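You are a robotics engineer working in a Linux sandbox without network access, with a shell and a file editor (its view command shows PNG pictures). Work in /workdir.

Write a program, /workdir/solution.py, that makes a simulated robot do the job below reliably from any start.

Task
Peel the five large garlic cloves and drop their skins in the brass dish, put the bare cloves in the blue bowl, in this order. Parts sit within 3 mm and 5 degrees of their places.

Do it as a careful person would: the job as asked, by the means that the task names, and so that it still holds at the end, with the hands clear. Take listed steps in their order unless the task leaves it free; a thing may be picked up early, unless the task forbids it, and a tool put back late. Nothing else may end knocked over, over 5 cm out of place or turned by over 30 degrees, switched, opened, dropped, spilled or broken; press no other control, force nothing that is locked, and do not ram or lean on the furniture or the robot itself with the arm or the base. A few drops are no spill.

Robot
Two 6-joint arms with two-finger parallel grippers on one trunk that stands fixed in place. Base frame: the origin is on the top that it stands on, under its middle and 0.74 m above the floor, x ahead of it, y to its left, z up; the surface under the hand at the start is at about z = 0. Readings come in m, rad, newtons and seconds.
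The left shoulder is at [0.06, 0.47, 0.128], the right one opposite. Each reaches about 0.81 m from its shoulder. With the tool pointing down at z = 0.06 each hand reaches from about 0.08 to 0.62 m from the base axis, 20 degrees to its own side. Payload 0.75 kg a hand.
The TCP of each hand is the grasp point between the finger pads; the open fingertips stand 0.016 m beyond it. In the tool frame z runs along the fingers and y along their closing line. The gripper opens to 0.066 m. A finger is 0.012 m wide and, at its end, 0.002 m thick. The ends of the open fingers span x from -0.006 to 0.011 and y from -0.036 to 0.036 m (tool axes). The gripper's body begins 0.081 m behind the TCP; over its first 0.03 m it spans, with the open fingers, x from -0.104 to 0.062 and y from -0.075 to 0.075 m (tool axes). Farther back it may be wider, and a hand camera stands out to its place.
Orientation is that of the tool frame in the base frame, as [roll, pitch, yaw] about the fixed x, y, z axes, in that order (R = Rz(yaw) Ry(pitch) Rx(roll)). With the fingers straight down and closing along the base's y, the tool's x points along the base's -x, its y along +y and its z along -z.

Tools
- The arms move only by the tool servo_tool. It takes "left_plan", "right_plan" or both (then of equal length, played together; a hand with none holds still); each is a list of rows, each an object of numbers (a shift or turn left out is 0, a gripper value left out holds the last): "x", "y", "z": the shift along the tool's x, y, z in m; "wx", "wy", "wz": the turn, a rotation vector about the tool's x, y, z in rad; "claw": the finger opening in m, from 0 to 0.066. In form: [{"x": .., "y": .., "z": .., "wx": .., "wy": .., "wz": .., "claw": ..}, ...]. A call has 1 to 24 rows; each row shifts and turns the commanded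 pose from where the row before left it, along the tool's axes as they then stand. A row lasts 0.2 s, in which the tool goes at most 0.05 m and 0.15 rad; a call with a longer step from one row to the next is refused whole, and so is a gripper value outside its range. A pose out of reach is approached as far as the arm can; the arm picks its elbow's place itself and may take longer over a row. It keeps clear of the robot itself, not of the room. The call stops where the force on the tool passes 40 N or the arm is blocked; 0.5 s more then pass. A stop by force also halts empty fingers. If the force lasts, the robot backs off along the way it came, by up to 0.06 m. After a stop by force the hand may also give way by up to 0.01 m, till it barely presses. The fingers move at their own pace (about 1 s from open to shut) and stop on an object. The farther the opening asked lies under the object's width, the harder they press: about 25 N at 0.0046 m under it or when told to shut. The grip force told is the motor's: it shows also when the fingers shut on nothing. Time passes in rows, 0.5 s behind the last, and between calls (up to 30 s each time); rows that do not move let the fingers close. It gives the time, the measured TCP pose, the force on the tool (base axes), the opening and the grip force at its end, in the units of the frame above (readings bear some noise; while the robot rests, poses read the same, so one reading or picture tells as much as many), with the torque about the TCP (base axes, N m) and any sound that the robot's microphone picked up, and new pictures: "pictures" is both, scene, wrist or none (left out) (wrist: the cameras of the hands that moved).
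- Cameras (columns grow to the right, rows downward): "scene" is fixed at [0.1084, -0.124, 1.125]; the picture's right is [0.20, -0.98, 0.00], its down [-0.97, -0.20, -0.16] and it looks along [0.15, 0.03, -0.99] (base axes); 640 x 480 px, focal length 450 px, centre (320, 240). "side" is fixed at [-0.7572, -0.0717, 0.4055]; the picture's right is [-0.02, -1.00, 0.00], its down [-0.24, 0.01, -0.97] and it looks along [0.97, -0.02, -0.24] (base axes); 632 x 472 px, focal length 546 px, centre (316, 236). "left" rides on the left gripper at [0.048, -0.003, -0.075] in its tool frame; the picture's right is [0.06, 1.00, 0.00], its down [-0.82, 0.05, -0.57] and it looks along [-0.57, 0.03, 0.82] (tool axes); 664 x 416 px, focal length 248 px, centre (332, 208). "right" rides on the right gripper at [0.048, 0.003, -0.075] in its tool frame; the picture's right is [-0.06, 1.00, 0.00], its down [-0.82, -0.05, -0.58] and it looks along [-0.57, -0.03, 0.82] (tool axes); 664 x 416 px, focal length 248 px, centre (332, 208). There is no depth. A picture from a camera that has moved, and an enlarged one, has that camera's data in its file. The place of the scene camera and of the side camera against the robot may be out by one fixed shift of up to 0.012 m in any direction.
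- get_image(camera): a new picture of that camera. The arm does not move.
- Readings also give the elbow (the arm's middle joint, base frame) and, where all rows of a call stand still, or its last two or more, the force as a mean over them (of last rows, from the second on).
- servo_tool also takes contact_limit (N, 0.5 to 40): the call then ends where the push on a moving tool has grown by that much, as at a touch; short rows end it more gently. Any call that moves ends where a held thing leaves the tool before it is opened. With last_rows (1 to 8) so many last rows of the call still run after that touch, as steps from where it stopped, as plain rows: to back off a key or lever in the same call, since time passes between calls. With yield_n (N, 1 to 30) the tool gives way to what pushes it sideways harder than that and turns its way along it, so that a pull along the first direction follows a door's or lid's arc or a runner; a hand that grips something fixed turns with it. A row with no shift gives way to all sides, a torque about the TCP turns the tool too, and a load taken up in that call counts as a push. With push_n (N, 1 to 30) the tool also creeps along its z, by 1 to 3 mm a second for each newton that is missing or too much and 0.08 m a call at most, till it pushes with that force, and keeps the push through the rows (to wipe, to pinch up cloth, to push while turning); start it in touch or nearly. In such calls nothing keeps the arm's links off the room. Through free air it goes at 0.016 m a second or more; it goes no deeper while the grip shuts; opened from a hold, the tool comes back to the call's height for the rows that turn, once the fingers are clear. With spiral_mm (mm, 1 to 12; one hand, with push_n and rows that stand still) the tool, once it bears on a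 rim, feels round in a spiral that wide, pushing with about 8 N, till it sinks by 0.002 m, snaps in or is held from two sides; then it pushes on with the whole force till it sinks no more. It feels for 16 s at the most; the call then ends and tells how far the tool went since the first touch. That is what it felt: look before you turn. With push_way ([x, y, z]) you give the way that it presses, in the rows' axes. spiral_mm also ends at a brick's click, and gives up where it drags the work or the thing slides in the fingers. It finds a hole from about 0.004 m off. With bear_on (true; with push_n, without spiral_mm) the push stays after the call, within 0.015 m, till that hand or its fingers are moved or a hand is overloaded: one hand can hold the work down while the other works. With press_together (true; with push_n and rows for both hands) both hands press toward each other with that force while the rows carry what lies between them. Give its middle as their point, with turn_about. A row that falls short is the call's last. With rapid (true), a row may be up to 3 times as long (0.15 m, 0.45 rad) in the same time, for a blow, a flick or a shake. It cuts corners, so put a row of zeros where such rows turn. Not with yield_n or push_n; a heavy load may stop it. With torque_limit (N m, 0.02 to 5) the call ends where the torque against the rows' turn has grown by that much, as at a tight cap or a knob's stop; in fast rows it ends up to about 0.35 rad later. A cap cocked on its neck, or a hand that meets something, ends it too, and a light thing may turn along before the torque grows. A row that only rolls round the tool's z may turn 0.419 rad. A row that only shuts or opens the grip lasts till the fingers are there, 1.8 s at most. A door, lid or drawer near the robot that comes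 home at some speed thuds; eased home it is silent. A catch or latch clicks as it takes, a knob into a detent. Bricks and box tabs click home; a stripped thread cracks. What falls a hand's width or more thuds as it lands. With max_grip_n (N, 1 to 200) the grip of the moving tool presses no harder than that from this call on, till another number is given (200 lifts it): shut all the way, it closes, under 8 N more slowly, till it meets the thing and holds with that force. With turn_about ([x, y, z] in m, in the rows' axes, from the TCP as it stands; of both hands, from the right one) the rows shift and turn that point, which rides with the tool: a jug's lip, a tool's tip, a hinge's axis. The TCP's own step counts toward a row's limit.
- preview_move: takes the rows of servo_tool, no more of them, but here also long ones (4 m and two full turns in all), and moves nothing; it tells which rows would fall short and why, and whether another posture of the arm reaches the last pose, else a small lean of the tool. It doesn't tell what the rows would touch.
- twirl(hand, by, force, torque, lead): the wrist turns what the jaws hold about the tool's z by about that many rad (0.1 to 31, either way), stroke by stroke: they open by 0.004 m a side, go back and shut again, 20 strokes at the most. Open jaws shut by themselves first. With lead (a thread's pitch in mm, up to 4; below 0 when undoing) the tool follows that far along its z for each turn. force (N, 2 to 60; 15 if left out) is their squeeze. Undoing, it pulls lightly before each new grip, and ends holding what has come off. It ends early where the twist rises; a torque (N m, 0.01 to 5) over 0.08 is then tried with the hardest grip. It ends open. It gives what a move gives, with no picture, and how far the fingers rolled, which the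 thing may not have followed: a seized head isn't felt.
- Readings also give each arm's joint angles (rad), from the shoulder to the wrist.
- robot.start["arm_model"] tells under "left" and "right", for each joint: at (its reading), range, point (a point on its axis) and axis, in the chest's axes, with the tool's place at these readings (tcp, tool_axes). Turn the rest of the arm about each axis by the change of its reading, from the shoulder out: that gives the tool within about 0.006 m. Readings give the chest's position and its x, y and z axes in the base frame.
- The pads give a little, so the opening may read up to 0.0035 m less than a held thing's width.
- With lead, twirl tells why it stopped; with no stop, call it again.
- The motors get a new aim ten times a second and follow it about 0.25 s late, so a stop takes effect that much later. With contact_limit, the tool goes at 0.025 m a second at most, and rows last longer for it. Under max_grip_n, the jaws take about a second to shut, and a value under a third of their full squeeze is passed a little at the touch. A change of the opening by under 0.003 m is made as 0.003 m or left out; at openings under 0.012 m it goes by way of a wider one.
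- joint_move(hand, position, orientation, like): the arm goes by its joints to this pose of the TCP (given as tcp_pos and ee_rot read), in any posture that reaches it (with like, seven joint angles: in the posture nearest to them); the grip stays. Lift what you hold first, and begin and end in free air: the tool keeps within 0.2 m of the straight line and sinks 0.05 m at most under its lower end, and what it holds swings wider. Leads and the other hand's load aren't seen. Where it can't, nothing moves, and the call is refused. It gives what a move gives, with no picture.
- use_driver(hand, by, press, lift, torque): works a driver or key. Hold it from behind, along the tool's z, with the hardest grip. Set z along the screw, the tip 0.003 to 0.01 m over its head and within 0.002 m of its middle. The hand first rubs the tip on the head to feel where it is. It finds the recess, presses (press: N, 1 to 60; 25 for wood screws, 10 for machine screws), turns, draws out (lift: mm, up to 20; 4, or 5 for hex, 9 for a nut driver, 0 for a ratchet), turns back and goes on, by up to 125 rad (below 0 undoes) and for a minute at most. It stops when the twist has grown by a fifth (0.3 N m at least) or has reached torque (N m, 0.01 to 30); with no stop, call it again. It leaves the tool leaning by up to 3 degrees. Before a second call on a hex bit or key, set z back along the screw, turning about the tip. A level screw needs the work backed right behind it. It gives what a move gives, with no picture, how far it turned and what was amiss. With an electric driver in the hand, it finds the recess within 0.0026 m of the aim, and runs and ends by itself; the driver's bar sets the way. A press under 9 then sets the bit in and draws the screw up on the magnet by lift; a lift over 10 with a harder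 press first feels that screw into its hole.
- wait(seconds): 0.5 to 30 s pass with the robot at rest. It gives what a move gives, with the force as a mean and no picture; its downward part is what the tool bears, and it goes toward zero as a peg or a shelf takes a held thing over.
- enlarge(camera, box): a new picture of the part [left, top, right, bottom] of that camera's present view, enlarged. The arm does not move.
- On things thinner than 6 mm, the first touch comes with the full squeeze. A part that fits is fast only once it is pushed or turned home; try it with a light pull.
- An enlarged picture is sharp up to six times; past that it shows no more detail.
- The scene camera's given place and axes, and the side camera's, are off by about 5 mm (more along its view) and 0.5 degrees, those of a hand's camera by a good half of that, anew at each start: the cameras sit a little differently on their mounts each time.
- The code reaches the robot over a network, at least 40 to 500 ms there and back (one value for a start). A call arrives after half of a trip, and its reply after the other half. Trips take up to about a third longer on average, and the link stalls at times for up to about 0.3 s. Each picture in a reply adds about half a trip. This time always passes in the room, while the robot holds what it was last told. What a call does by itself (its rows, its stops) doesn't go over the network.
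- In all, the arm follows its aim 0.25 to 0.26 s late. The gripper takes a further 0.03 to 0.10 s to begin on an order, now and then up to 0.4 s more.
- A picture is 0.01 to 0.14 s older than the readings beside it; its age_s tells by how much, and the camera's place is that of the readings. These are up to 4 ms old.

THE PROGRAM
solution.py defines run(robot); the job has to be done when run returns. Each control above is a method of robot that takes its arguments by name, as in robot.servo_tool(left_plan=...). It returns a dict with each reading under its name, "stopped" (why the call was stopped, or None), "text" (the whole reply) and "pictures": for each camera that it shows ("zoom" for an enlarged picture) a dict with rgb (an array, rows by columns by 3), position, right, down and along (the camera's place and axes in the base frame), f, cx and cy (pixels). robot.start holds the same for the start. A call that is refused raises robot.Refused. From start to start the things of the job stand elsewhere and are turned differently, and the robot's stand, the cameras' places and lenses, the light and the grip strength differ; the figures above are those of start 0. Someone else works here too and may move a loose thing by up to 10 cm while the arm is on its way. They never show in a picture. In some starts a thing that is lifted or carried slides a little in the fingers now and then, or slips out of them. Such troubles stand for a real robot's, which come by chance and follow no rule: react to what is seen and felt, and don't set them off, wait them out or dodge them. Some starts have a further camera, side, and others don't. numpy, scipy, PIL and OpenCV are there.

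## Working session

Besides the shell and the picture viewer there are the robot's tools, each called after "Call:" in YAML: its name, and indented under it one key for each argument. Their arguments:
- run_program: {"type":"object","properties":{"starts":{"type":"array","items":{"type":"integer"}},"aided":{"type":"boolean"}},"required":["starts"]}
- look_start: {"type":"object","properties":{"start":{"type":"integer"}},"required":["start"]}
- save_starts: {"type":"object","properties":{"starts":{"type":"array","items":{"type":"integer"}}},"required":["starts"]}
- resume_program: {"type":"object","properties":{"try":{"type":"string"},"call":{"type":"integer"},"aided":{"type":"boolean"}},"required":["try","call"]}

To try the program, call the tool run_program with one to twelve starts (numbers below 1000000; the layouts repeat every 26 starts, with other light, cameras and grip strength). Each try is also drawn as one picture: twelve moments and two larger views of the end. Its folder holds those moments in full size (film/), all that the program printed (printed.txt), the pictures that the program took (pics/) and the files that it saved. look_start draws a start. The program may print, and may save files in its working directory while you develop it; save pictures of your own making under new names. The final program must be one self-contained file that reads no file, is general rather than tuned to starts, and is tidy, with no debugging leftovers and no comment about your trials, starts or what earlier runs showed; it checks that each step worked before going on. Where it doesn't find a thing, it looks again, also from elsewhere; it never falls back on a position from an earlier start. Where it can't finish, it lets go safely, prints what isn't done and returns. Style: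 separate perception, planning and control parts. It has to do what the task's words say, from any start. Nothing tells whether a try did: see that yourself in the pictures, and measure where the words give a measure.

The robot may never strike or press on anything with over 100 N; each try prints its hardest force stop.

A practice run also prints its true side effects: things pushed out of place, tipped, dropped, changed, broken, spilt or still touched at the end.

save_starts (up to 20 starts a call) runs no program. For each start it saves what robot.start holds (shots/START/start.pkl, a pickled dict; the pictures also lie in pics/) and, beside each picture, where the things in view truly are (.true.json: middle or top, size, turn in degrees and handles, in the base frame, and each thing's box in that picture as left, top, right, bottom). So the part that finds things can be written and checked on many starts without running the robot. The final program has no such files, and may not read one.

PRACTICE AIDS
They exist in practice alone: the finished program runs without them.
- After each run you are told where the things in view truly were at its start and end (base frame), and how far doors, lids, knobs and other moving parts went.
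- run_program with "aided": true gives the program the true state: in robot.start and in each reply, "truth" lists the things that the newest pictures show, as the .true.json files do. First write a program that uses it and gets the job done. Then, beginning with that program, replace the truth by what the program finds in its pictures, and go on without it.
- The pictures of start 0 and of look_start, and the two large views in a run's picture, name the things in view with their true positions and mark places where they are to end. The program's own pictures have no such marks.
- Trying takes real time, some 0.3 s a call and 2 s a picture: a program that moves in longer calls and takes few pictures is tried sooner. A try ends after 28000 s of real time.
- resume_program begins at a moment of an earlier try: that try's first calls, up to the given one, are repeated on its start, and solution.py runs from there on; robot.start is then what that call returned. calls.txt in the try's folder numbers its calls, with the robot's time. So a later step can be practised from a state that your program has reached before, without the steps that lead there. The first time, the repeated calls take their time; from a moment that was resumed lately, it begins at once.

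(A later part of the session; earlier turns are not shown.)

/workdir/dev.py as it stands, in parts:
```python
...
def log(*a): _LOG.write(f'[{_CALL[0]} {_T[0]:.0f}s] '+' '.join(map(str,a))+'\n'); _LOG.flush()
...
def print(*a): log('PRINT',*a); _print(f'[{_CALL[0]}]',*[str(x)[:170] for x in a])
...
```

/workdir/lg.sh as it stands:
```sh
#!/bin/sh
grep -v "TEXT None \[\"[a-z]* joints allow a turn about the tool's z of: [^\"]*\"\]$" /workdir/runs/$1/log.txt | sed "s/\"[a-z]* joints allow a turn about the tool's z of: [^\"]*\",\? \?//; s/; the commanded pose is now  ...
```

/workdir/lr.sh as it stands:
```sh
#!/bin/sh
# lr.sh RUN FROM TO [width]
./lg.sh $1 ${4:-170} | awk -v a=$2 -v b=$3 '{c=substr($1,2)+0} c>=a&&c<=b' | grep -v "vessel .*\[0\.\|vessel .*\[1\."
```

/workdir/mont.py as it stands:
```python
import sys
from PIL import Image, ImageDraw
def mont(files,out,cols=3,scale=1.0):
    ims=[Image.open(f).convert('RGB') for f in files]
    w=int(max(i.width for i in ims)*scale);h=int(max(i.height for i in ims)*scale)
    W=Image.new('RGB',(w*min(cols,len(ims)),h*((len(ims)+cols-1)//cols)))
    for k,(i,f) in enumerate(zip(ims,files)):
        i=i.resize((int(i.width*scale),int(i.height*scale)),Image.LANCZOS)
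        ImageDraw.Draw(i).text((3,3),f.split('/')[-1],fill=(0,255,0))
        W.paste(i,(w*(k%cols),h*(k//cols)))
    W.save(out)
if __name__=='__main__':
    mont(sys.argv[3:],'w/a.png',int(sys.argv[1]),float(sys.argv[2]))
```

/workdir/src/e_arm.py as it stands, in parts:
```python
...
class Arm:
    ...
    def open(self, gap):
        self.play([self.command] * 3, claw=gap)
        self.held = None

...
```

Call:
run_program:
  starts: [9,10,11,12,13,14,16,17,18,21,22,24]
  aided: true

```text
start 9: the program ran to its end; ended at 610 s after 450 calls; force stops 0; side effects: none; picture: runs/016_start9/film.png
truly, at the start (base frame, m): large clove skin middle [0.049, 0.18, 0.01], turned -95.0 degrees; large clove skin middle [0.113, 0.132, 0.01], turned -10.0 degrees; large clove skin middle [0.171, 0.178, 0.01], turned 42.0 degrees; large clove skin middle [0.149, 0.253, 0.01], turned 129.0 degrees; large clove skin middle [0.073, 0.252, 0.01], turned -163.0 degrees; large garlic clove middle [0.065, 0.18, 0.012], turned -95.0 degrees; large garlic clove middle [0.115, 0.148, 0.012], turned -10.0 degrees; large garlic clove middle [0.159, 0.188, 0.012], turned 42.0 degrees; large garlic clove middle [0.138, 0.242, 0.012], turned 129.0 degrees; large garlic clove middle [0.079, 0.238, 0.012], turned -163.0 degrees; steel plate middle [0.111, 0.199, 0.007], turned -77.0 degrees; brass dish middle [0.12, -0.24, 0.021], turned -90.0 degrees
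truly, at the end (base frame, m): large clove skin middle [0.143, -0.226, 0.009], turned 32.0 degrees; large clove skin middle [0.105, -0.208, 0.023], turned 58.0 degrees; large clove skin middle [0.131, -0.254, 0.009], turned 34.0 degrees; large clove skin middle [0.113, -0.255, 0.009], turned 70.0 degrees; large clove skin middle [0.106, -0.232, 0.019], turned 68.0 degrees; large garlic clove middle [0.233, -0.028, 0.014], turned 52.0 degrees; large garlic clove middle [0.225, -0.054, 0.015], turned -7.0 degrees; large garlic clove middle [0.205, -0.053, 0.015], turned -10.0 degrees; large garlic clove middle [0.24, -0.069, 0.015], turned -8.0 degrees; large garlic clove middle [0.258, -0.042, 0.014], turned 14.0 degrees; brass dish middle [0.12, -0.24, 0.021], turned -90.0 degrees; steel plate middle [0.109, 0.2, 0.007], turned -77.0 degrees
[450] Done: 5 of 5 skins are made out in the brass dish.
[450] Done: 5 of 5 bare cloves are made out in the blue bowl.
calls 450 real 531

start 10: the program ran to its end; ended at 902 s after 589 calls; force stops 0; side effects: none; picture: runs/016_start10/film.png
truly, at the start (base frame, m): large clove skin middle [0.155, 0.157, 0.01], turned -82.0 degrees; large clove skin middle [0.228, 0.126, 0.01], turned 3.0 degrees; large clove skin middle [0.273, 0.183, 0.01], turned 56.0 degrees; large clove skin middle [0.236, 0.251, 0.01], turned 143.0 degrees; large clove skin middle [0.161, 0.233, 0.01], turned -149.0 degrees; large garlic clove middle [0.17, 0.16, 0.012], turned -82.0 degrees; large garlic clove middle [0.226, 0.141, 0.012], turned 3.0 degrees; large garlic clove middle [0.26, 0.19, 0.012], turned 56.0 degrees; large garlic clove middle [0.227, 0.238, 0.012], turned 143.0 degrees; large garlic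 clove middle [0.17, 0.22, 0.012], turned -149.0 degrees; steel plate middle [0.21, 0.19, 0.007], turned -64.0 degrees; brass dish middle [0.12, -0.24, 0.021], turned -90.0 degrees
truly, at the end (base frame, m): large clove skin middle [0.12, -0.259, 0.023], turned 44.0 degrees; large clove skin middle [0.094, -0.247, 0.023], turned 138.0 degrees; large clove skin middle [0.125, -0.237, 0.023], turned 50.0 degrees; large clove skin middle [0.103, -0.219, 0.023], turned 107.0 degrees; large clove skin middle [0.137, -0.209, 0.023], turned 44.0 degrees; large garlic clove middle [0.255, -0.062, 0.017], turned -68.0 degrees; large garlic clove middle [0.235, -0.044, 0.014], turned -73.0 degrees; large garlic clove middle [0.243, -0.087, 0.015], turned 19.0 degrees; large garlic clove middle [0.228, -0.08, 0.014], turned -10.0 degrees; large garlic clove middle [0.205, -0.038, 0.014], turned 111.0 degrees; steel plate middle [0.23, 0.185, 0.007], turned -65.0 degrees; brass dish middle [0.12, -0.24, 0.021], turned -90.0 degrees
[380] Could not put a piece down: the blue bowl was not found
[389] Could not put a piece down: the blue bowl was not found
[589] Done: 5 of 5 skins are made out in the brass dish.
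[589] Done: 5 of 5 bare cloves are made out in the blue bowl.
calls 589 real 733

start 11: the program ran to its end; ended at 571 s after 470 calls; force stops 0; side effects: none; picture: runs/016_start11/film.png
truly, at the start (base frame, m): large clove skin middle [0.083, 0.173, 0.01], turned -104.0 degrees; large clove skin middle [0.139, 0.117, 0.01], turned -19.0 degrees; large clove skin middle [0.203, 0.153, 0.01], turned 34.0 degrees; large clove skin middle [0.193, 0.23, 0.01], turned 121.0 degrees; large clove skin middle [0.117, 0.241, 0.01], turned -171.0 degrees; large garlic clove middle [0.099, 0.171, 0.012], turned -104.0 degrees; large garlic clove middle [0.143, 0.132, 0.012], turned -19.0 degrees; large garlic clove middle [0.193, 0.165, 0.012], turned 34.0 degrees; large garlic clove middle [0.18, 0.221, 0.012], turned 121.0 degrees; large garlic clove middle [0.121, 0.226, 0.012], turned -171.0 degrees; steel plate middle [0.147, 0.183, 0.007], turned -86.0 degrees; brass dish middle [0.12, -0.24, 0.021], turned -90.0 degrees
truly, at the end (base frame, m): large clove skin middle [0.131, -0.251, 0.009], turned 92.0 degrees; large clove skin middle [0.148, -0.238, 0.009], turned 30.0 degrees; large clove skin middle [0.112, -0.23, 0.023], turned 68.0 degrees; large clove skin middle [0.104, -0.246, 0.02], turned 82.0 degrees; large clove skin middle [0.151, -0.259, 0.013], turned 26.0 degrees; large garlic clove middle [0.221, -0.025, 0.015], turned 154.0 degrees; large garlic clove middle [0.262, -0.055, 0.014], turned -68.0 degrees; large garlic clove middle [0.236, -0.042, 0.015], turned -9.0 degrees; large garlic clove middle [0.219, -0.086, 0.015], turned -3.0 degrees; large garlic clove middle [0.241, -0.077, 0.014], turned -14.0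 degrees; brass dish middle [0.12, -0.24, 0.021], turned -90.0 degrees; steel plate middle [0.139, 0.186, 0.007], turned -87.0 degrees
[470] Done: 5 of 5 skins are made out in the brass dish.
[470] Done: 5 of 5 bare cloves are made out in the blue bowl.
calls 470 real 503

start 12: the program ran to its end; ended at 652 s after 446 calls; force stops 0; side effects: none; picture: runs/016_start12/film.png
truly, at the start (base frame, m): large clove skin middle [0.148, 0.189, 0.01], turned -98.0 degrees; large clove skin middle [0.21, 0.139, 0.01], turned -13.0 degrees; large clove skin middle [0.269, 0.181, 0.01], turned 40.0 degrees; large clove skin middle [0.252, 0.258, 0.01], turned 127.0 degrees; large clove skin middle [0.175, 0.261, 0.01], turned -165.0 degrees; large garlic clove middle [0.164, 0.189, 0.012], turned -98.0 degrees; large garlic clove middle [0.212, 0.155, 0.012], turned -13.0 degrees; large garlic clove middle [0.258, 0.193, 0.012], turned 40.0 degrees; large garlic clove middle [0.24, 0.247, 0.012], turned 127.0 degrees; large garlic clove middle [0.18, 0.246, 0.012], turned -165.0 degrees; steel plate middle [0.211, 0.206, 0.007], turned -80.0 degrees; brass dish middle [0.12, -0.24, 0.021], turned -90.0 degrees
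truly, at the end (base frame, m): large clove skin middle [0.159, -0.252, 0.009], turned 16.0 degrees; large clove skin middle [0.121, -0.232, 0.023], turned 50.0 degrees; large clove skin middle [0.121, -0.257, 0.023], turned 113.0 degrees; large clove skin middle [0.143, -0.217, 0.023], turned 82.0 degrees; large clove skin middle [0.088, -0.235, 0.023], turned 79.0 degrees; large garlic clove middle [0.261, -0.078, 0.014], turned -8.0 degrees; large garlic clove middle [0.209, -0.039, 0.015], turned -32.0 degrees; large garlic clove middle [0.255, -0.02, 0.014], turned -64.0 degrees; large garlic clove middle [0.223, -0.049, 0.014], turned 173.0 degrees; large garlic clove middle [0.243, -0.051, 0.015], turned 26.0 degrees; steel plate middle [0.216, 0.2, 0.007], turned -81.0 degrees; brass dish middle [0.12, -0.24, 0.021], turned -90.0 degrees
[446] Done: 5 of 5 skins are made out in the brass dish.
[446] Done: 5 of 5 bare cloves are made out in the blue bowl.
calls 446 real 560

start 13: the program ran to its end; ended at 593 s after 482 calls; force stops 0; side effects: none; picture: runs/016_start13/film.png
truly, at the start (base frame, m): large clove skin middle [0.039, 0.184, 0.01], turned -109.0 degrees; large clove skin middle [0.089, 0.123, 0.01], turned -25.0 degrees; large clove skin middle [0.156, 0.152, 0.01], turned 28.0 degrees; large clove skin middle [0.154, 0.23, 0.01], turned 115.0 degrees; large clove skin middle [0.08, 0.249, 0.01], turned -177.0 degrees; large garlic clove middle [0.054, 0.18, 0.012], turned -110.0 degrees; large garlic clove middle [0.094, 0.137, 0.012], turned -25.0 degrees; large garlic clove middle [0.147, 0.165, 0.012], turned 28.0 degrees; large garlic clove middle [0.141, 0.222, 0.012], turned 115.0 degrees; large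 garlic clove middle [0.082, 0.233, 0.012], turned -177.0 degrees; brass dish middle [0.12, -0.24, 0.021], turned -90.0 degrees; steel plate middle [0.104, 0.188, 0.007], turned -92.0 degrees
truly, at the end (base frame, m): large clove skin middle [0.089, -0.232, 0.023], turned 78.0 degrees; large clove skin middle [0.122, -0.252, 0.023], turned 79.0 degrees; large clove skin middle [0.121, -0.228, 0.023], turned 48.0 degrees; large clove skin middle [0.141, -0.218, 0.023], turned 79.0 degrees; large clove skin middle [0.094, -0.261, 0.023], turned 137.0 degrees; large garlic clove middle [0.239, -0.063, 0.015], turned 89.0 degrees; large garlic clove middle [0.223, -0.095, 0.015], turned 71.0 degrees; large garlic clove middle [0.229, -0.037, 0.015], turned 43.0 degrees; large garlic clove middle [0.207, -0.048, 0.016], turned 14.0 degrees; large garlic clove middle [0.252, -0.038, 0.015], turned -4.0 degrees; brass dish middle [0.12, -0.24, 0.021], turned -90.0 degrees; steel plate middle [0.101, 0.189, 0.007], turned -93.0 degrees
[482] Done: 5 of 5 skins are made out in the brass dish.
[482] Done: 5 of 5 bare cloves are made out in the blue bowl.
calls 482 real 527

start 14: the program ran to its end; ended at 679 s after 509 calls; force stops 0; side effects: none; picture: runs/016_start14/film.png
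truly, at the start (base frame, m): large clove skin middle [0.117, 0.197, 0.01], turned -113.0 degrees; large clove skin middle [0.163, 0.133, 0.01], turned -28.0 degrees; large clove skin middle [0.232, 0.157, 0.01], turned 24.0 degrees; large clove skin middle [0.235, 0.236, 0.01], turned 111.0 degrees; large clove skin middle [0.162, 0.259, 0.01], turned 179.0 degrees; large garlic clove middle [0.132, 0.192, 0.012], turned -113.0 degrees; large garlic clove middle [0.169, 0.147, 0.012], turned -28.0 degrees; large garlic clove middle [0.224, 0.171, 0.012], turned 24.0 degrees; large garlic clove middle [0.221, 0.229, 0.012], turned 111.0 degrees; large garlic clove middle [0.163, 0.243, 0.012], turned 179.0 degrees; brass dish middle [0.12, -0.24, 0.021], turned -90.0 degrees; steel plate middle [0.182, 0.197, 0.007], turned -96.0 degrees
truly, at the end (base frame, m): large clove skin middle [0.117, -0.237, 0.01], turned 131.0 degrees; large clove skin middle [0.111, -0.228, 0.023], turned 80.0 degrees; large clove skin middle [0.093, -0.225, 0.023], turned 102.0 degrees; large clove skin middle [0.146, -0.221, 0.009], turned 58.0 degrees; large clove skin middle [0.151, -0.247, 0.01], turned 59.0 degrees; large garlic clove middle [0.281, -0.066, 0.015], turned 25.0 degrees; large garlic clove middle [0.217, -0.075, 0.015], turned -1.0 degrees; large garlic clove middle [0.259, -0.033, 0.014], turned 19.0 degrees; large garlic clove middle [0.233, -0.036, 0.014], turned 174.0 degrees; large garlic clove middle [0.243, -0.073, 0.015], turned -2.0 degrees; steel plate middle [0.181, 0.197, 0.007], turned -96.0 degrees; brass dish middle [0.12, -0.24, 0.021], turned -90.0 degrees
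[410] Could not put a piece down: the blue bowl was not found
[509] Done: 5 of 5 skins are made out in the brass dish.
[509] Done: 5 of 5 bare cloves are made out in the blue bowl.
calls 509 real 592

start 16: the program ran to its end; ended at 711 s after 463 calls; force stops 0; side effects: none; picture: runs/016_start16/film.png
truly, at the start (base frame, m): large clove skin middle [0.13, 0.169, 0.01], turned -106.0 degrees; large clove skin middle [0.184, 0.11, 0.01], turned -21.0 degrees; large clove skin middle [0.249, 0.144, 0.01], turned 32.0 degrees; large clove skin middle [0.242, 0.222, 0.01], turned 119.0 degrees; large clove skin middle [0.167, 0.236, 0.01], turned -173.0 degrees; large garlic clove middle [0.146, 0.166, 0.012], turned -106.0 degrees; large garlic clove middle [0.189, 0.126, 0.012], turned -21.0 degrees; large garlic clove middle [0.24, 0.157, 0.012], turned 31.0 degrees; large garlic clove middle [0.229, 0.213, 0.012], turned 119.0 degrees; large garlic clove middle [0.17, 0.22, 0.012], turned -173.0 degrees; brass dish middle [0.12, -0.24, 0.021], turned -90.0 degrees; steel plate middle [0.195, 0.176, 0.007], turned -88.0 degrees
truly, at the end (base frame, m): large clove skin middle [0.141, -0.25, 0.023], turned 92.0 degrees; large clove skin middle [0.117, -0.255, 0.023], turned 92.0 degrees; large clove skin middle [0.118, -0.23, 0.023], turned 50.0 degrees; large clove skin middle [0.143, -0.229, 0.023], turned 59.0 degrees; large clove skin middle [0.089, -0.235, 0.023], turned 165.0 degrees; large garlic clove middle [0.273, -0.07, 0.015], turned -4.0 degrees; large garlic clove middle [0.218, -0.044, 0.015], turned 42.0 degrees; large garlic clove middle [0.237, -0.075, 0.015], turned -12.0 degrees; large garlic clove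 middle [0.242, -0.034, 0.014], turned -34.0 degrees; large garlic clove middle [0.209, -0.071, 0.015], turned -128.0 degrees; brass dish middle [0.12, -0.24, 0.021], turned -90.0 degrees; steel plate middle [0.189, 0.179, 0.007], turned -88.0 degrees
[463] Done: 5 of 5 skins are made out in the brass dish.
[463] Done: 5 of 5 bare cloves are made out in the blue bowl.
calls 463 real 591

start 17: the program ran to its end; ended at 602 s after 459 calls; force stops 0; side effects: none; picture: runs/016_start17/film.png
truly, at the start (base frame, m): large clove skin middle [0.14, 0.152, 0.01], turned -95.0 degrees; large clove skin middle [0.204, 0.104, 0.01], turned -10.0 degrees; large clove skin middle [0.261, 0.149, 0.01], turned 42.0 degrees; large clove skin middle [0.24, 0.225, 0.01], turned 129.0 degrees; large clove skin middle [0.164, 0.224, 0.01], turned -163.0 degrees; large garlic clove middle [0.156, 0.152, 0.012], turned -95.0 degrees; large garlic clove middle [0.205, 0.12, 0.012], turned -10.0 degrees; large garlic clove middle [0.25, 0.16, 0.012], turned 42.0 degrees; large garlic clove middle [0.229, 0.214, 0.012], turned 129.0 degrees; large garlic clove middle [0.17, 0.21, 0.012], turned -163.0 degrees; steel plate middle [0.202, 0.171, 0.007], turned -78.0 degrees; brass dish middle [0.12, -0.24, 0.021], turned -90.0 degrees
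truly, at the end (base frame, m): large clove skin middle [0.111, -0.258, 0.023], turned 148.0 degrees; large clove skin middle [0.155, -0.245, 0.009], turned 42.0 degrees; large clove skin middle [0.111, -0.227, 0.023], turned 65.0 degrees; large clove skin middle [0.149, -0.216, 0.01], turned 60.0 degrees; large clove skin middle [0.129, -0.241, 0.009], turned -173.0 degrees; large garlic clove middle [0.235, -0.018, 0.016], turned -72.0 degrees; large garlic clove middle [0.274, -0.03, 0.015], turned 2.0 degrees; large garlic clove middle [0.244, -0.072, 0.014], turned -5.0 degrees; large garlic clove middle [0.23, -0.045, 0.015], turned 1.0 degrees; large garlic clove middle [0.209, -0.037, 0.016], turned -13.0 degrees; brass dish middle [0.12, -0.24, 0.021], turned -90.0 degrees; steel plate middle [0.189, 0.174, 0.007], turned -79.0 degrees
[459] Done: 5 of 5 skins are made out in the brass dish.
[459] Done: 5 of 5 bare cloves are made out in the blue bowl.
calls 459 real 521

start 18: the program ran to its end; ended at 641 s after 470 calls; force stops 0; side effects: none; picture: runs/016_start18/film.png
truly, at the start (base frame, m): large clove skin middle [0.123, 0.177, 0.01], turned -103.0 degrees; large clove skin middle [0.179, 0.121, 0.01], turned -19.0 degrees; large clove skin middle [0.243, 0.157, 0.01], turned 34.0 degrees; large clove skin middle [0.233, 0.235, 0.01], turned 121.0 degrees; large clove skin middle [0.157, 0.245, 0.01], turned -171.0 degrees; large garlic clove middle [0.138, 0.175, 0.012], turned -103.0 degrees; large garlic clove middle [0.183, 0.136, 0.012], turned -19.0 degrees; large garlic clove middle [0.233, 0.169, 0.012], turned 34.0 degrees; large garlic clove middle [0.22, 0.226, 0.012], turned 121.0 degrees; large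 garlic clove middle [0.161, 0.23, 0.012], turned -171.0 degrees; steel plate middle [0.187, 0.187, 0.007], turned -86.0 degrees; brass dish middle [0.12, -0.24, 0.021], turned -90.0 degrees
truly, at the end (base frame, m): large clove skin middle [0.151, -0.228, 0.01], turned 46.0 degrees; large clove skin middle [0.149, -0.261, 0.009], turned 8.0 degrees; large clove skin middle [0.114, -0.238, 0.023], turned 110.0 degrees; large clove skin middle [0.129, -0.246, 0.009], turned 140.0 degrees; large clove skin middle [0.123, -0.223, 0.009], turned 44.0 degrees; large garlic clove middle [0.234, -0.037, 0.014], turned 2.0 degrees; large garlic clove middle [0.248, -0.063, 0.014], turned -3.0 degrees; large garlic clove middle [0.219, -0.071, 0.014], turned -3.0 degrees; large garlic clove middle [0.218, -0.043, 0.014], turned 47.0 degrees; large garlic clove middle [0.257, -0.027, 0.018], turned -56.0 degrees; brass dish middle [0.12, -0.24, 0.021], turned -90.0 degrees; steel plate middle [0.179, 0.189, 0.007], turned -86.0 degrees
[470] Done: 5 of 5 skins are made out in the brass dish.
[470] Done: 5 of 5 bare cloves are made out in the blue bowl.
calls 470 real 549

start 21: the program ran to its end; ended at 770 s after 510 calls; force stops 0; side effects: none; picture: runs/016_start21/film.png
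truly, at the start (base frame, m): large clove skin middle [0.032, 0.166, 0.01], turned -91.0 degrees; large clove skin middle [0.099, 0.123, 0.01], turned -6.0 degrees; large clove skin middle [0.153, 0.172, 0.01], turned 46.0 degrees; large clove skin middle [0.127, 0.245, 0.01], turned 133.0 degrees; large clove skin middle [0.051, 0.24, 0.01], turned -159.0 degrees; large garlic clove middle [0.048, 0.167, 0.012], turned -91.0 degrees; large garlic clove middle [0.099, 0.139, 0.012], turned -6.0 degrees; large garlic clove middle [0.141, 0.182, 0.012], turned 46.0 degrees; large garlic clove middle [0.117, 0.234, 0.012], turned 133.0 degrees; large garlic clove middle [0.058, 0.226, 0.012], turned -159.0 degrees; brass dish middle [0.12, -0.24, 0.021], turned -90.0 degrees; steel plate middle [0.092, 0.189, 0.007], turned -74.0 degrees
truly, at the end (base frame, m): large clove skin middle [0.129, -0.242, 0.009], turned 151.0 degrees; large clove skin middle [0.08, -0.236, 0.009], turned -170.0 degrees; large clove skin middle [0.107, -0.229, 0.023], turned 74.0 degrees; large clove skin middle [0.153, -0.234, 0.009], turned 31.0 degrees; large clove skin middle [0.118, -0.2, 0.023], turned 81.0 degrees; large garlic clove middle [0.207, -0.051, 0.014], turned -123.0 degrees; large garlic clove middle [0.209, -0.034, 0.015], turned -63.0 degrees; large garlic clove middle [0.278, -0.069, 0.014], turned 123.0 degrees; large garlic clove middle [0.245, -0.05, 0.014], turned 0.0 degrees; large garlic clove middle [0.234, -0.023, 0.017], turned 11.0 degrees; brass dish middle [0.12, -0.24, 0.021], turned -90.0 degrees; steel plate middle [0.093, 0.188, 0.007], turned -73.0 degrees
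[510] Done: 5 of 5 skins are made out in the brass dish.
[510] Done: 5 of 5 bare cloves are made out in the blue bowl.
calls 510 real 631

start 22: the program ran to its end; ended at 590 s after 450 calls; force stops 0; side effects: none; picture: runs/016_start22/film.png
truly, at the start (base frame, m): large clove skin middle [0.118, 0.258, 0.01], turned -116.0 degrees; large clove skin middle [0.161, 0.192, 0.01], turned -31.0 degrees; large clove skin middle [0.231, 0.214, 0.01], turned 22.0 degrees; large clove skin middle [0.238, 0.292, 0.01], turned 109.0 degrees; large clove skin middle [0.166, 0.318, 0.01], turned 177.0 degrees; large garlic clove middle [0.133, 0.253, 0.012], turned -116.0 degrees; large garlic clove middle [0.168, 0.206, 0.012], turned -31.0 degrees; large garlic clove middle [0.224, 0.228, 0.012], turned 22.0 degrees; large garlic clove middle [0.223, 0.285, 0.012], turned 109.0 degrees; large garlic clove middle [0.166, 0.302, 0.012], turned 177.0 degrees; steel plate middle [0.183, 0.255, 0.007], turned -98.0 degrees; brass dish middle [0.12, -0.19, 0.021], turned -90.0 degrees
truly, at the end (base frame, m): large clove skin middle [0.129, -0.223, 0.011], turned 19.0 degrees; large clove skin middle [0.103, -0.208, 0.01], turned 2.0 degrees; large clove skin middle [0.115, -0.17, 0.009], turned 92.0 degrees; large clove skin middle [0.131, -0.199, 0.009], turned 27.0 degrees; large clove skin middle [0.124, -0.152, 0.023], turned 90.0 degrees; large garlic clove middle [0.254, 0.019, 0.015], turned -4.0 degrees; large garlic clove middle [0.212, 0.019, 0.015], turned -34.0 degrees; large garlic clove middle [0.218, -0.012, 0.014], turned 47.0 degrees; large garlic clove middle [0.248, -0.024, 0.015], turned -33.0 degrees; large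 garlic clove middle [0.233, -0.002, 0.014], turned -2.0 degrees; steel plate middle [0.183, 0.254, 0.007], turned -98.0 degrees; brass dish middle [0.12, -0.19, 0.021], turned -90.0 degrees
[450] Done: 5 of 5 skins are made out in the brass dish.
[450] Done: 5 of 5 bare cloves are made out in the blue bowl.
calls 450 real 518

start 24: the program ran to its end; ended at 678 s after 444 calls; force stops 0; side effects: none; picture: runs/016_start24/film.png
truly, at the start (base frame, m): large clove skin middle [0.136, 0.166, 0.01], turned -85.0 degrees; large clove skin middle [0.207, 0.131, 0.01], turned 0.0 degrees; large clove skin middle [0.256, 0.185, 0.01], turned 52.0 degrees; large clove skin middle [0.223, 0.256, 0.01], turned 139.0 degrees; large clove skin middle [0.147, 0.242, 0.01], turned -153.0 degrees; large garlic clove middle [0.152, 0.169, 0.012], turned -85.0 degrees; large garlic clove middle [0.206, 0.147, 0.012], turned 0.0 degrees; large garlic clove middle [0.243, 0.194, 0.012], turned 52.0 degrees; large garlic clove middle [0.213, 0.243, 0.012], turned 139.0 degrees; large garlic clove middle [0.156, 0.229, 0.012], turned -153.0 degrees; steel plate middle [0.194, 0.196, 0.007], turned -68.0 degrees; brass dish middle [0.12, -0.24, 0.021], turned -90.0 degrees
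truly, at the end (base frame, m): large clove skin middle [0.142, -0.224, 0.01], turned 22.0 degrees; large clove skin middle [0.122, -0.252, 0.023], turned 129.0 degrees; large clove skin middle [0.11, -0.23, 0.023], turned 89.0 degrees; large clove skin middle [0.103, -0.246, 0.009], turned 36.0 degrees; large clove skin middle [0.15, -0.246, 0.01], turned 104.0 degrees; large garlic clove middle [0.277, -0.043, 0.015], turned 57.0 degrees; large garlic clove middle [0.245, -0.063, 0.015], turned -1.0 degrees; large garlic clove middle [0.21, -0.056, 0.016], turned -49.0 degrees; large garlic clove middle [0.234, -0.026, 0.015], turned 0.0 degrees; large garlic clove middle [0.217, -0.081, 0.015], turned -2.0 degrees; steel plate middle [0.19, 0.198, 0.007], turned -68.0 degrees; brass dish middle [0.12, -0.24, 0.021], turned -90.0 degrees
[444] Done: 5 of 5 skins are made out in the brass dish.
[444] Done: 5 of 5 bare cloves are made out in the blue bowl.
calls 444 real 577
```

```bash
cd /workdir && ./lr.sh 016_start10 352 400 170 | head -70
```

```text
[352 562s] pieces blue  [('b', [244, -96], -15, 0.97)]
[353 562s] pieces brass [('s', [124, -272], 'up', 0.96), ('s', [130, -250], 'up', 0.96), ('s', [141, -223], 'up', 0.96), ('s', [98, -260], 'up', 0.93), ('s', [108, -232],
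[353 562s] >> pick bare clove[192.0, 196.0, 11.0]
[355 568s] pieces plate [('b', [180, 207], -105, 0.87), ('b', [219, 128], 75, 0.78), ('b', [175, 148], -105, 0.76)]
[356 568s] measure b ok mis 0.1 cov 0.95 moved [1.6, 1.3, 5.8] [-8.6, 1.7, 2.5]
[358 573s]   settle l 2 calls, off [0.8, 0.5, -0.1] [0.0, 0.4, -0.1] lag [3.7, 0.3, -3.2] F [-0.1, -2.5, 1.1]
[359 573s] measure b ok mis 0.1 cov 0.96 moved [1.5, 2.2, -1.1] [-4.6, 2.5, 0.4]
[360 576s]   settle l 1 calls, off [0.4, 0.6, -0.1] [-0.3, 0.0, 0.2] lag [3.1, 0.1, -3.3] F [0.8, -1.3, 2.9]
[361 576s] measure b ok mis 0.1 cov 0.96 moved [1.2, 0.3, -1.2] [-7.3, 2.2, 0.4]
[361 576s]   settle l 0 calls, off [1.0, 1.7, 1.1] [-0.3, -0.0, -0.0] lag [3.1, 0.1, -3.3] F [0.8, -1.3, 2.9]
[368 585s]   touch l 7 calls, moved [0.4, 0.1, -9.9] floor 5.2 F [0.7, -1.8, 4.8]
[369 585s] measure b ok mis 0.2 cov 0.96 moved [0.9, 1.2, -0.9] [-29.5, -4.0, -1.6]
[370 588s]   grip l 0.0175 9.6 at [182.4, 213.2, 21.0] q [1.13, 0.03, 2.3, 0.0, 0.82, -0.66]
[372 592s] >> put left blue bowl
[374 595s] vessel blue bowl None [62 29] [ 2 12]
[376 599s] vessel plate [228.0, 168.0] [94 93] [0 7]
[376 599s] vessel blue bowl [244.0, -64.0] [100  90] [ 0 10]
[376 599s] vessel brass dish [124.0, -254.0] [94 98] [0 0]
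[378 604s] vessel blue bowl None [62 29] [ 2 13]
[380 609s] vessel plate [226.0, 170.0] [94 93] [0 7]
[380 609s] vessel blue bowl [244.0, -64.0] [100  90] [ 0 10]
[380 609s] vessel brass dish [124.0, -254.0] [94 98] [0 0]
[380 609s] PRINT Could not put a piece down: the blue bowl was not found
[381 611s] >> put left blue bowl
[383 615s] vessel blue bowl None [62 28] [ 1 13]
[385 620s] vessel plate [226.0, 170.0] [94 93] [0 7]
[385 620s] vessel blue bowl [244.0, -64.0] [100  90] [ 0 10]
[385 620s] vessel brass dish [124.0, -254.0] [94 98] [0 0]
[387 624s] vessel blue bowl None [61 29] [ 1 12]
[389 629s] vessel plate [226.0, 170.0] [94 93] [0 7]
[389 629s] vessel blue bowl [244.0, -64.0] [100  90] [ 0 10]
[389 629s] vessel brass dish [124.0, -254.0] [94 98] [0 0]
[389 629s] PRINT Could not put a piece down: the blue bowl was not found
[390 631s] >> put left open counter
[393 640s]   settle l 2 calls, off [1.1, -1.2, -1.8] [-0.0, -0.0, 0.2] lag [-0.5, -1.0, -7.3] F [2.4, -3.7, 2.1]
[394 641s]   settle l 1 calls, off [0.2, 0.4, 1.1] [-0.1, -0.1, 0.1] lag [-0.5, -0.4, -6.2] F [-0.4, -0.6, 3.1]
[398 650s] >> survey
[399 650s] vessel plate [226.0, 170.0] [94 93] [0 7]
[399 650s] vessel blue bowl [244.0, -64.0] [100  90] [ 0 10]
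[399 650s] vessel brass dish [124.0, -254.0] [94 98] [0 0]
[400 650s] pieces plate [('b', [231, 114], -128, 0.97), ('b', [188, 139], -112, 0.95)]
```

```bash
cd /workdir && grep -h "vessel blue" runs/016_start*/log.txt | awk '{print}' | sed 's/.*bowl //' | sed 's/\[[-0-9., ]*\] \[/ok [/' | sort | uniq -c | sort -k1nr | awk 'NR<=8 || /None/' | head -40; for r in runs/016_start*; do echo $r $(grep -c "grip r" $r/log.txt) $(grep "grip r" $r/log.txt | awk '{printf "%s ", $5*1000}'); done
```

```text
     47 ok [100  90] [ 0 10]
     34 ok [100  92] [0 8]
     22 ok [100  89] [ 0 11]
     11 ok [100  96] [0 4]
     10 ok [100  88] [ 0 12]
     10 ok [100  91] [0 9]
      3 ok [99 90] [ 0 10]
      2 None ok [ 0 11]
      1 None ok [ 0 10]
      1 None ok [ 1 12]
      1 None ok [ 1 13]
      1 None ok [ 2 12]
      1 None ok [ 2 13]
runs/016_start10 6 3 3 3 3 2.6 15.8
runs/016_start11 5 3.3 3.1 3.5 3.1 3.1
runs/016_start12 5 2.9 2.9 3.2 3.2 3.2
runs/016_start13 5 2.9 3.2 2.9 2.9 2.9
runs/016_start14 5 3.4 2.8 3.1 3.7 3.4
runs/016_start16 5 2.8 2.8 2.8 3.1 2.8
runs/016_start17 5 3.2 3.2 2.8 3.5 3.2
runs/016_start18 5 2.7 2.9 3.2 2.9 3.2
runs/016_start21 5 2.6 3.2 2.9 2.9 3.2
runs/016_start22 5 3.2 2.9 2.9 2.7 2.9
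runs/016_start24 5 2.7 3 2.9 3 3.2
runs/016_start9 5 2.9 2.9 2.9 2.9 2.9
```

```bash
cd /workdir && python mont.py 2 1 runs/016_start10/d0374_v.jpg $(ls runs/016_start14/d040*_v.jpg | head -1) $(ls runs/016_start9/d04*_v.jpg | head -2); grep -h "vessel" runs/016_start*/log.txt | awk '{n=$(NF)} {print}' | python -c "
import sys,re
import numpy as np
R={}
for l in sys.stdin:
    m=re.search(r'vessel (\w+).*\[ *(\d+) +(\d+)\] \[ *(\d+) +(\d+)\]',l); R.setdefault(m[1],[]).append([int(x) for x in m.groups()[1:]])
for k,v in R.items():
    v=np.array(v); q=np.minimum(v[:,0]/np.maximum(v[:,2],1),v[:,1]/np.maximum(v[:,3],1)); print(k,len(v),v.min(0),v.max(0),np.sort(q)[:25].round(1))
"; grep -h "TEXT" runs/016_start*/log.txt | grep -v "joints allow" | sed 's/^[^T]*//' | cut -c1-120 | sort | uniq -c; grep -l thud runs/016*/log.txt; grep -c "mREJ\|REJECT\|NONE" runs/016*/log.txt
```

```text
plate 201 [37 35  0  0] [100  99   6   8] [ 7.7  8.4  9.5 10.  11.2 11.4 11.5 11.5 11.5 11.5 11.5 11.5 11.5 11.8
 11.8 12.2 12.3 12.5 12.8 12.8 12.8 13.1 13.1 13.1 13.1]
blue 208 [46 25  0  0] [100  96   2  13] [2.2 2.2 2.3 2.3 2.4 2.4 2.5 2.5 4.4 4.7 4.7 4.7 4.7 5.3 5.4 5.7 5.7 5.7
 6.2 6.3 6.4 6.8 6.8 7.  7. ]
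brass 203 [49 36  0  0] [100 100   7   4] [ 9.   9.8  9.9 11.3 12.  14.  14.4 14.6 16.8 18.8 19.  19.2 20.5 24.
 24.  29.  32.  35.5 36.5 37.5 39.  39.5 41.  42.  42. ]
runs/016_start10/log.txt:0
runs/016_start11/log.txt:0
runs/016_start12/log.txt:0
runs/016_start13/log.txt:0
runs/016_start14/log.txt:0
runs/016_start16/log.txt:0
runs/016_start17/log.txt:0
runs/016_start18/log.txt:0
runs/016_start21/log.txt:0
runs/016_start22/log.txt:0
runs/016_start24/log.txt:0
runs/016_start9/log.txt:0
```

View /workdir/w/a.png

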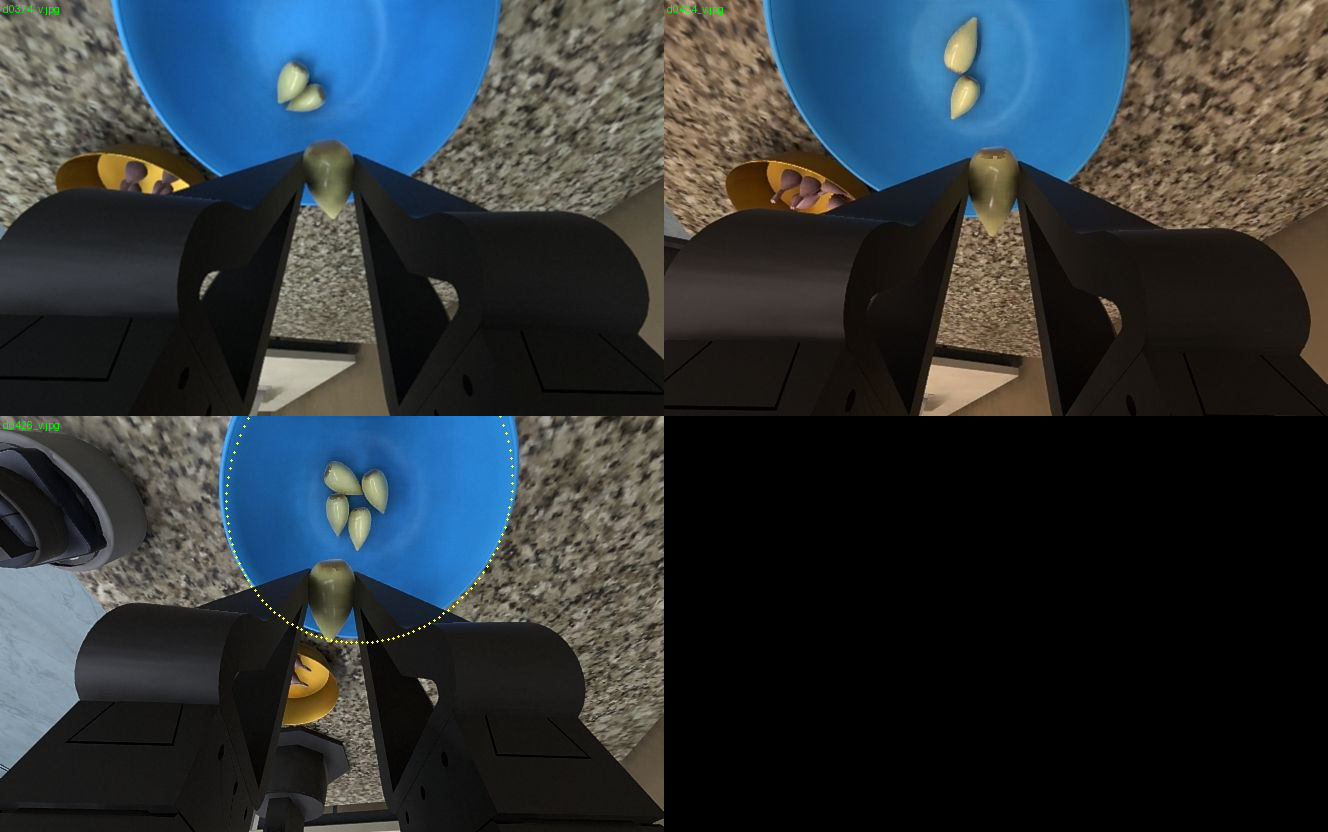

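```bash
cd /workdir && cat > t11.py <<'EOF'
import sys,numpy as np
for run in sys.argv[1:]:
    last={}; out=[]
    for l in open(f'{run}/trace.txt'):
        if ' truth ' in l:
            c=int(l.split()[0])
            for t in eval(l.split('truth ')[1]):
                if t[0] in('plate','dish','owl'):
                    p=np.array(t[1][:2])
                    if t[0] in last and np.linalg.norm(p-last[t[0]][1])>2.5: out.append((t[0],last[t[0]][0],c,(p-last[t[0]][1]).tolist()))
                    last[t[0]]=(c,p)
    print(run,out)
EOF
python t11.py runs/016_start*; grep -m1 truth runs/016_start10/trace.txt
```

```text
runs/016_start10 [('plate', 305, 310, [4, -1]), ('plate', 337, 342, [5, -1]), ('plate', 369, 374, [4, -1]), ('plate', 428, 433, [6, -3])]
runs/016_start11 [('plate', 344, 349, [-4, 2]), ('plate', 375, 380, [-3, 1])]
runs/016_start12 [('plate', 323, 328, [3, -2]), ('plate', 420, 425, [3, -3])]
runs/016_start13 [('plate', 390, 395, [-3, 1])]
runs/016_start14 []
runs/016_start16 []
runs/016_start17 [('plate', 363, 368, [-3, 1]), ('plate', 398, 403, [-3, 0]), ('plate', 432, 437, [-3, 1])]
runs/016_start18 [('plate', 372, 377, [-5, 1])]
runs/016_start21 []
runs/016_start22 []
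runs/016_start24 []
runs/016_start9 []
1 truth [('clove', [155, 157, 10], -82.0, 98), ('clove', [228, 126, 10], 3.0, 98), ('clove', [273, 183, 10], 56.0, 98), ('clove', [236, 251, 10], 143.0, 98), ('clove', [161, 233, 10], -149.0, 98), ('garli', [170, 160, 12], -82.0, 99), ('garli', [226, 141, 12], 3.0, 99), ('garli', [260, 190, 12], 56.0, 99), ('garli', [227, 238, 12], 143.0, 99), ('garli', [170, 220, 12], -149.0, 99), ('plate', [210, 190, 7], -64.0, 0), ('dish', [120, -240, 21], -90.0, 0)]
```

```bash
cd /workdir && cat > t12.py <<'EOF'
import sys,re,numpy as np
for run in sys.argv[1:]:
    L=open(f'{run}/log.txt').read().split('\n'); B=[]
    for i,l in enumerate(L):
        if '>> survey' in l:
            B.append([eval(re.search(r' (\[[-\d., ]+\])',x)[1]) for x in L[i+1:i+4]])
    B=np.array(B); print(run,np.ptp(B,axis=0).tolist(), 'held moved',[ [round(x) for x in eval(re.search(r'moved (\[[^\]]*\])',L[i+1] if 'moved' in L[i+1] else L[i+2] if 'moved' in L[i+2] else 'moved [0]')[1])] for i,l in enumerate(L) if '>> peel' in l])
EOF
python t12.py runs/016_start* runs/012_start*; grep -h "touch" runs/016_start1[0-3]/log.txt | cut -c1-120
```

```text
runs/016_start10 [[20.0, 6.0], [2.0, 0.0], [0.0, 0.0]] held moved [[0], [-1, 0, 0], [-2, 0, 0], [0], [-1, 0, 0]]
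runs/016_start11 [[10.0, 2.0], [0.0, 2.0], [0.0, 0.0]] held moved [[0], [-1, -2, 1], [0, 0, 0], [0], [0, 0, 0]]
runs/016_start12 [[6.0, 8.0], [0.0, 2.0], [0.0, 0.0]] held moved [[0, 0, 0], [0], [0, 0, 0], [-1, 0, 0], [0]]
runs/016_start13 [[2.0, 2.0], [0.0, 2.0], [0.0, 0.0]] held moved [[0], [0, 0, 1], [0, 0, 1], [0], [0, 0, 0]]
runs/016_start14 [[2.0, 2.0], [0.0, 0.0], [0.0, 0.0]] held moved [[-2, 0, 0], [0, -1, 1], [-1, 0, 0], [0], [0]]
runs/016_start16 [[6.0, 2.0], [0.0, 0.0], [2.0, 0.0]] held moved [[0], [0, 0, 0], [0], [-1, 0, 1], [-2, -1, 1]]
runs/016_start17 [[12.0, 2.0], [0.0, 0.0], [2.0, 0.0]] held moved [[0], [-1, -1, 0], [0, -1, 1], [0], [0, 0, 0]]
runs/016_start18 [[10.0, 2.0], [0.0, 0.0], [0.0, 2.0]] held moved [[-3, -2, 1], [0, 0, 1], [-2, -1, 1], [0], [0, 0, 0]]
runs/016_start21 [[2.0, 2.0], [0.0, 2.0], [0.0, 0.0]] held moved [[0], [-1, 0, 0], [0], [-1, -1, 0], [-2, 0, 0]]
runs/016_start22 [[2.0, 4.0], [0.0, 0.0], [0.0, 0.0]] held moved [[0], [0, 0, 0], [0], [0], [1, 0, 1]]
runs/016_start24 [[6.0, 2.0], [0.0, 0.0], [2.0, 0.0]] held moved [[0], [0, 0, 0], [0, 0, 0], [0, 0, 0], [0]]
runs/016_start9 [[4.0, 2.0], [2.0, 2.0], [2.0, 0.0]] held moved [[0], [0, -1, 1], [0, 0, 0], [-1, -1, 0], [0]]
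runs/012_start19 [[6.0, 2.0], [0.0, 0.0], [0.0, 2.0]] held moved [[0], [0], [0], [0], [0], [0]]
runs/012_start2 [[2.0, 4.0], [0.0, 2.0], [0.0, 0.0]] held moved [[0, 0, 0], [0, -1, 1], [2, -1, 1], [0], [0, 0, 0]]
runs/012_start6 [[0.0, 2.0], [0.0, 0.0], [0.0, 2.0]] held moved [[0], [0, 0, 0], [0, 0, 1], [0], [-1, 0, 0]]
runs/012_start7 [[2.0, 0.0], [2.0, 0.0], [0.0, 0.0]] held moved [[0], [0], [0, 0, 0], [0, 0, 0], [-1, 0, 0], [-1, 0, 0], [0, 0, 0], [1, 0, 0], [-1, 0, 0]]
[304 492s]   touch l 7 calls, moved [0.5, -0.5, -8.1] floor 5.4 F [0.6, -0.9, 7.0]
[336 538s]   touch l 7 calls, moved [0.6, 0.1, -9.8] floor 5.3 F [0.0, -1.9, 6.1]
[368 585s]   touch l 7 calls, moved [0.4, 0.1, -9.9] floor 5.2 F [0.7, -1.8, 4.8]
[424 682s]   touch l 7 calls, moved [0.0, 0.1, -9.8] floor 5.6 F [0.7, -1.2, 7.9]
[465 734s]   touch l 7 calls, moved [0.2, -0.3, -8.7] floor 5.5 F [0.3, -1.0, 7.6]
[516 804s]   touch r 7 calls, moved [0.3, 0.0, -4.1] floor -0.9 F [-4.8, -2.9, 9.3]
[554 856s]   touch l 8 calls, moved [0.2, 0.2, -10.1] floor 1.8 F [-0.4, -1.2, 8.9]
[312 395s]   touch l 5 calls, moved [-0.3, -1.1, -6.3] floor 5.2 F [-1.0, -1.0, 5.5]
[343 430s]   touch l 7 calls, moved [-1.2, -0.9, -7.5] floor 5.1 F [0.6, 1.1, 7.8]
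[374 464s]   touch l 7 calls, moved [0.0, -0.9, -9.7] floor 5.6 F [0.0, -0.6, 7.7]
[405 498s]   touch l 6 calls, moved [-0.3, 0.8, -8.6] floor 5.6 F [0.2, 0.1, 6.3]
[440 543s]   touch l 7 calls, moved [0.6, 1.2, -8.8] floor 5.2 F [-1.9, 0.9, 7.8]
[291 439s]   touch l 7 calls, moved [-0.6, 0.6, -9.9] floor 4.8 F [2.9, -4.7, -0.3]
[322 483s]   touch l 7 calls, moved [0.1, -0.6, -10.9] floor 4.7 F [0.8, -1.2, 4.9]
[355 533s]   touch l 6 calls, moved [0.1, 0.1, -8.3] floor 4.8 F [0.0, -0.9, 6.1]
[386 574s]   touch l 5 calls, moved [1.6, -2.2, -3.3] floor 5.2 F [-1.4, 1.8, 5.4]
[419 620s]   touch l 7 calls, moved [0.2, -0.2, -9.5] floor 4.8 F [-0.5, 1.7, 5.3]
[320 412s]   touch l 4 calls, moved [0.0, -2.7, -1.0] floor 4.5 F [-1.0, 1.3, -3.2]
[359 453s]   touch l 6 calls, moved [-0.8, 0.3, -8.0] floor 4.3 F [0.4, -0.1, 1.3]
[389 489s]   touch l 5 calls, moved [0.5, -1.4, -5.8] floor 4.9 F [-0.4, 0.5, 5.0]
[419 528s]   touch l 5 calls, moved [0.0, -0.5, -7.5] floor 5.0 F [-0.2, -1.5, 4.1]
[453 565s]   touch l 4 calls, moved [0.8, -2.7, -1.1] floor 4.4 F [-0.9, -1.8, 0.9]
```

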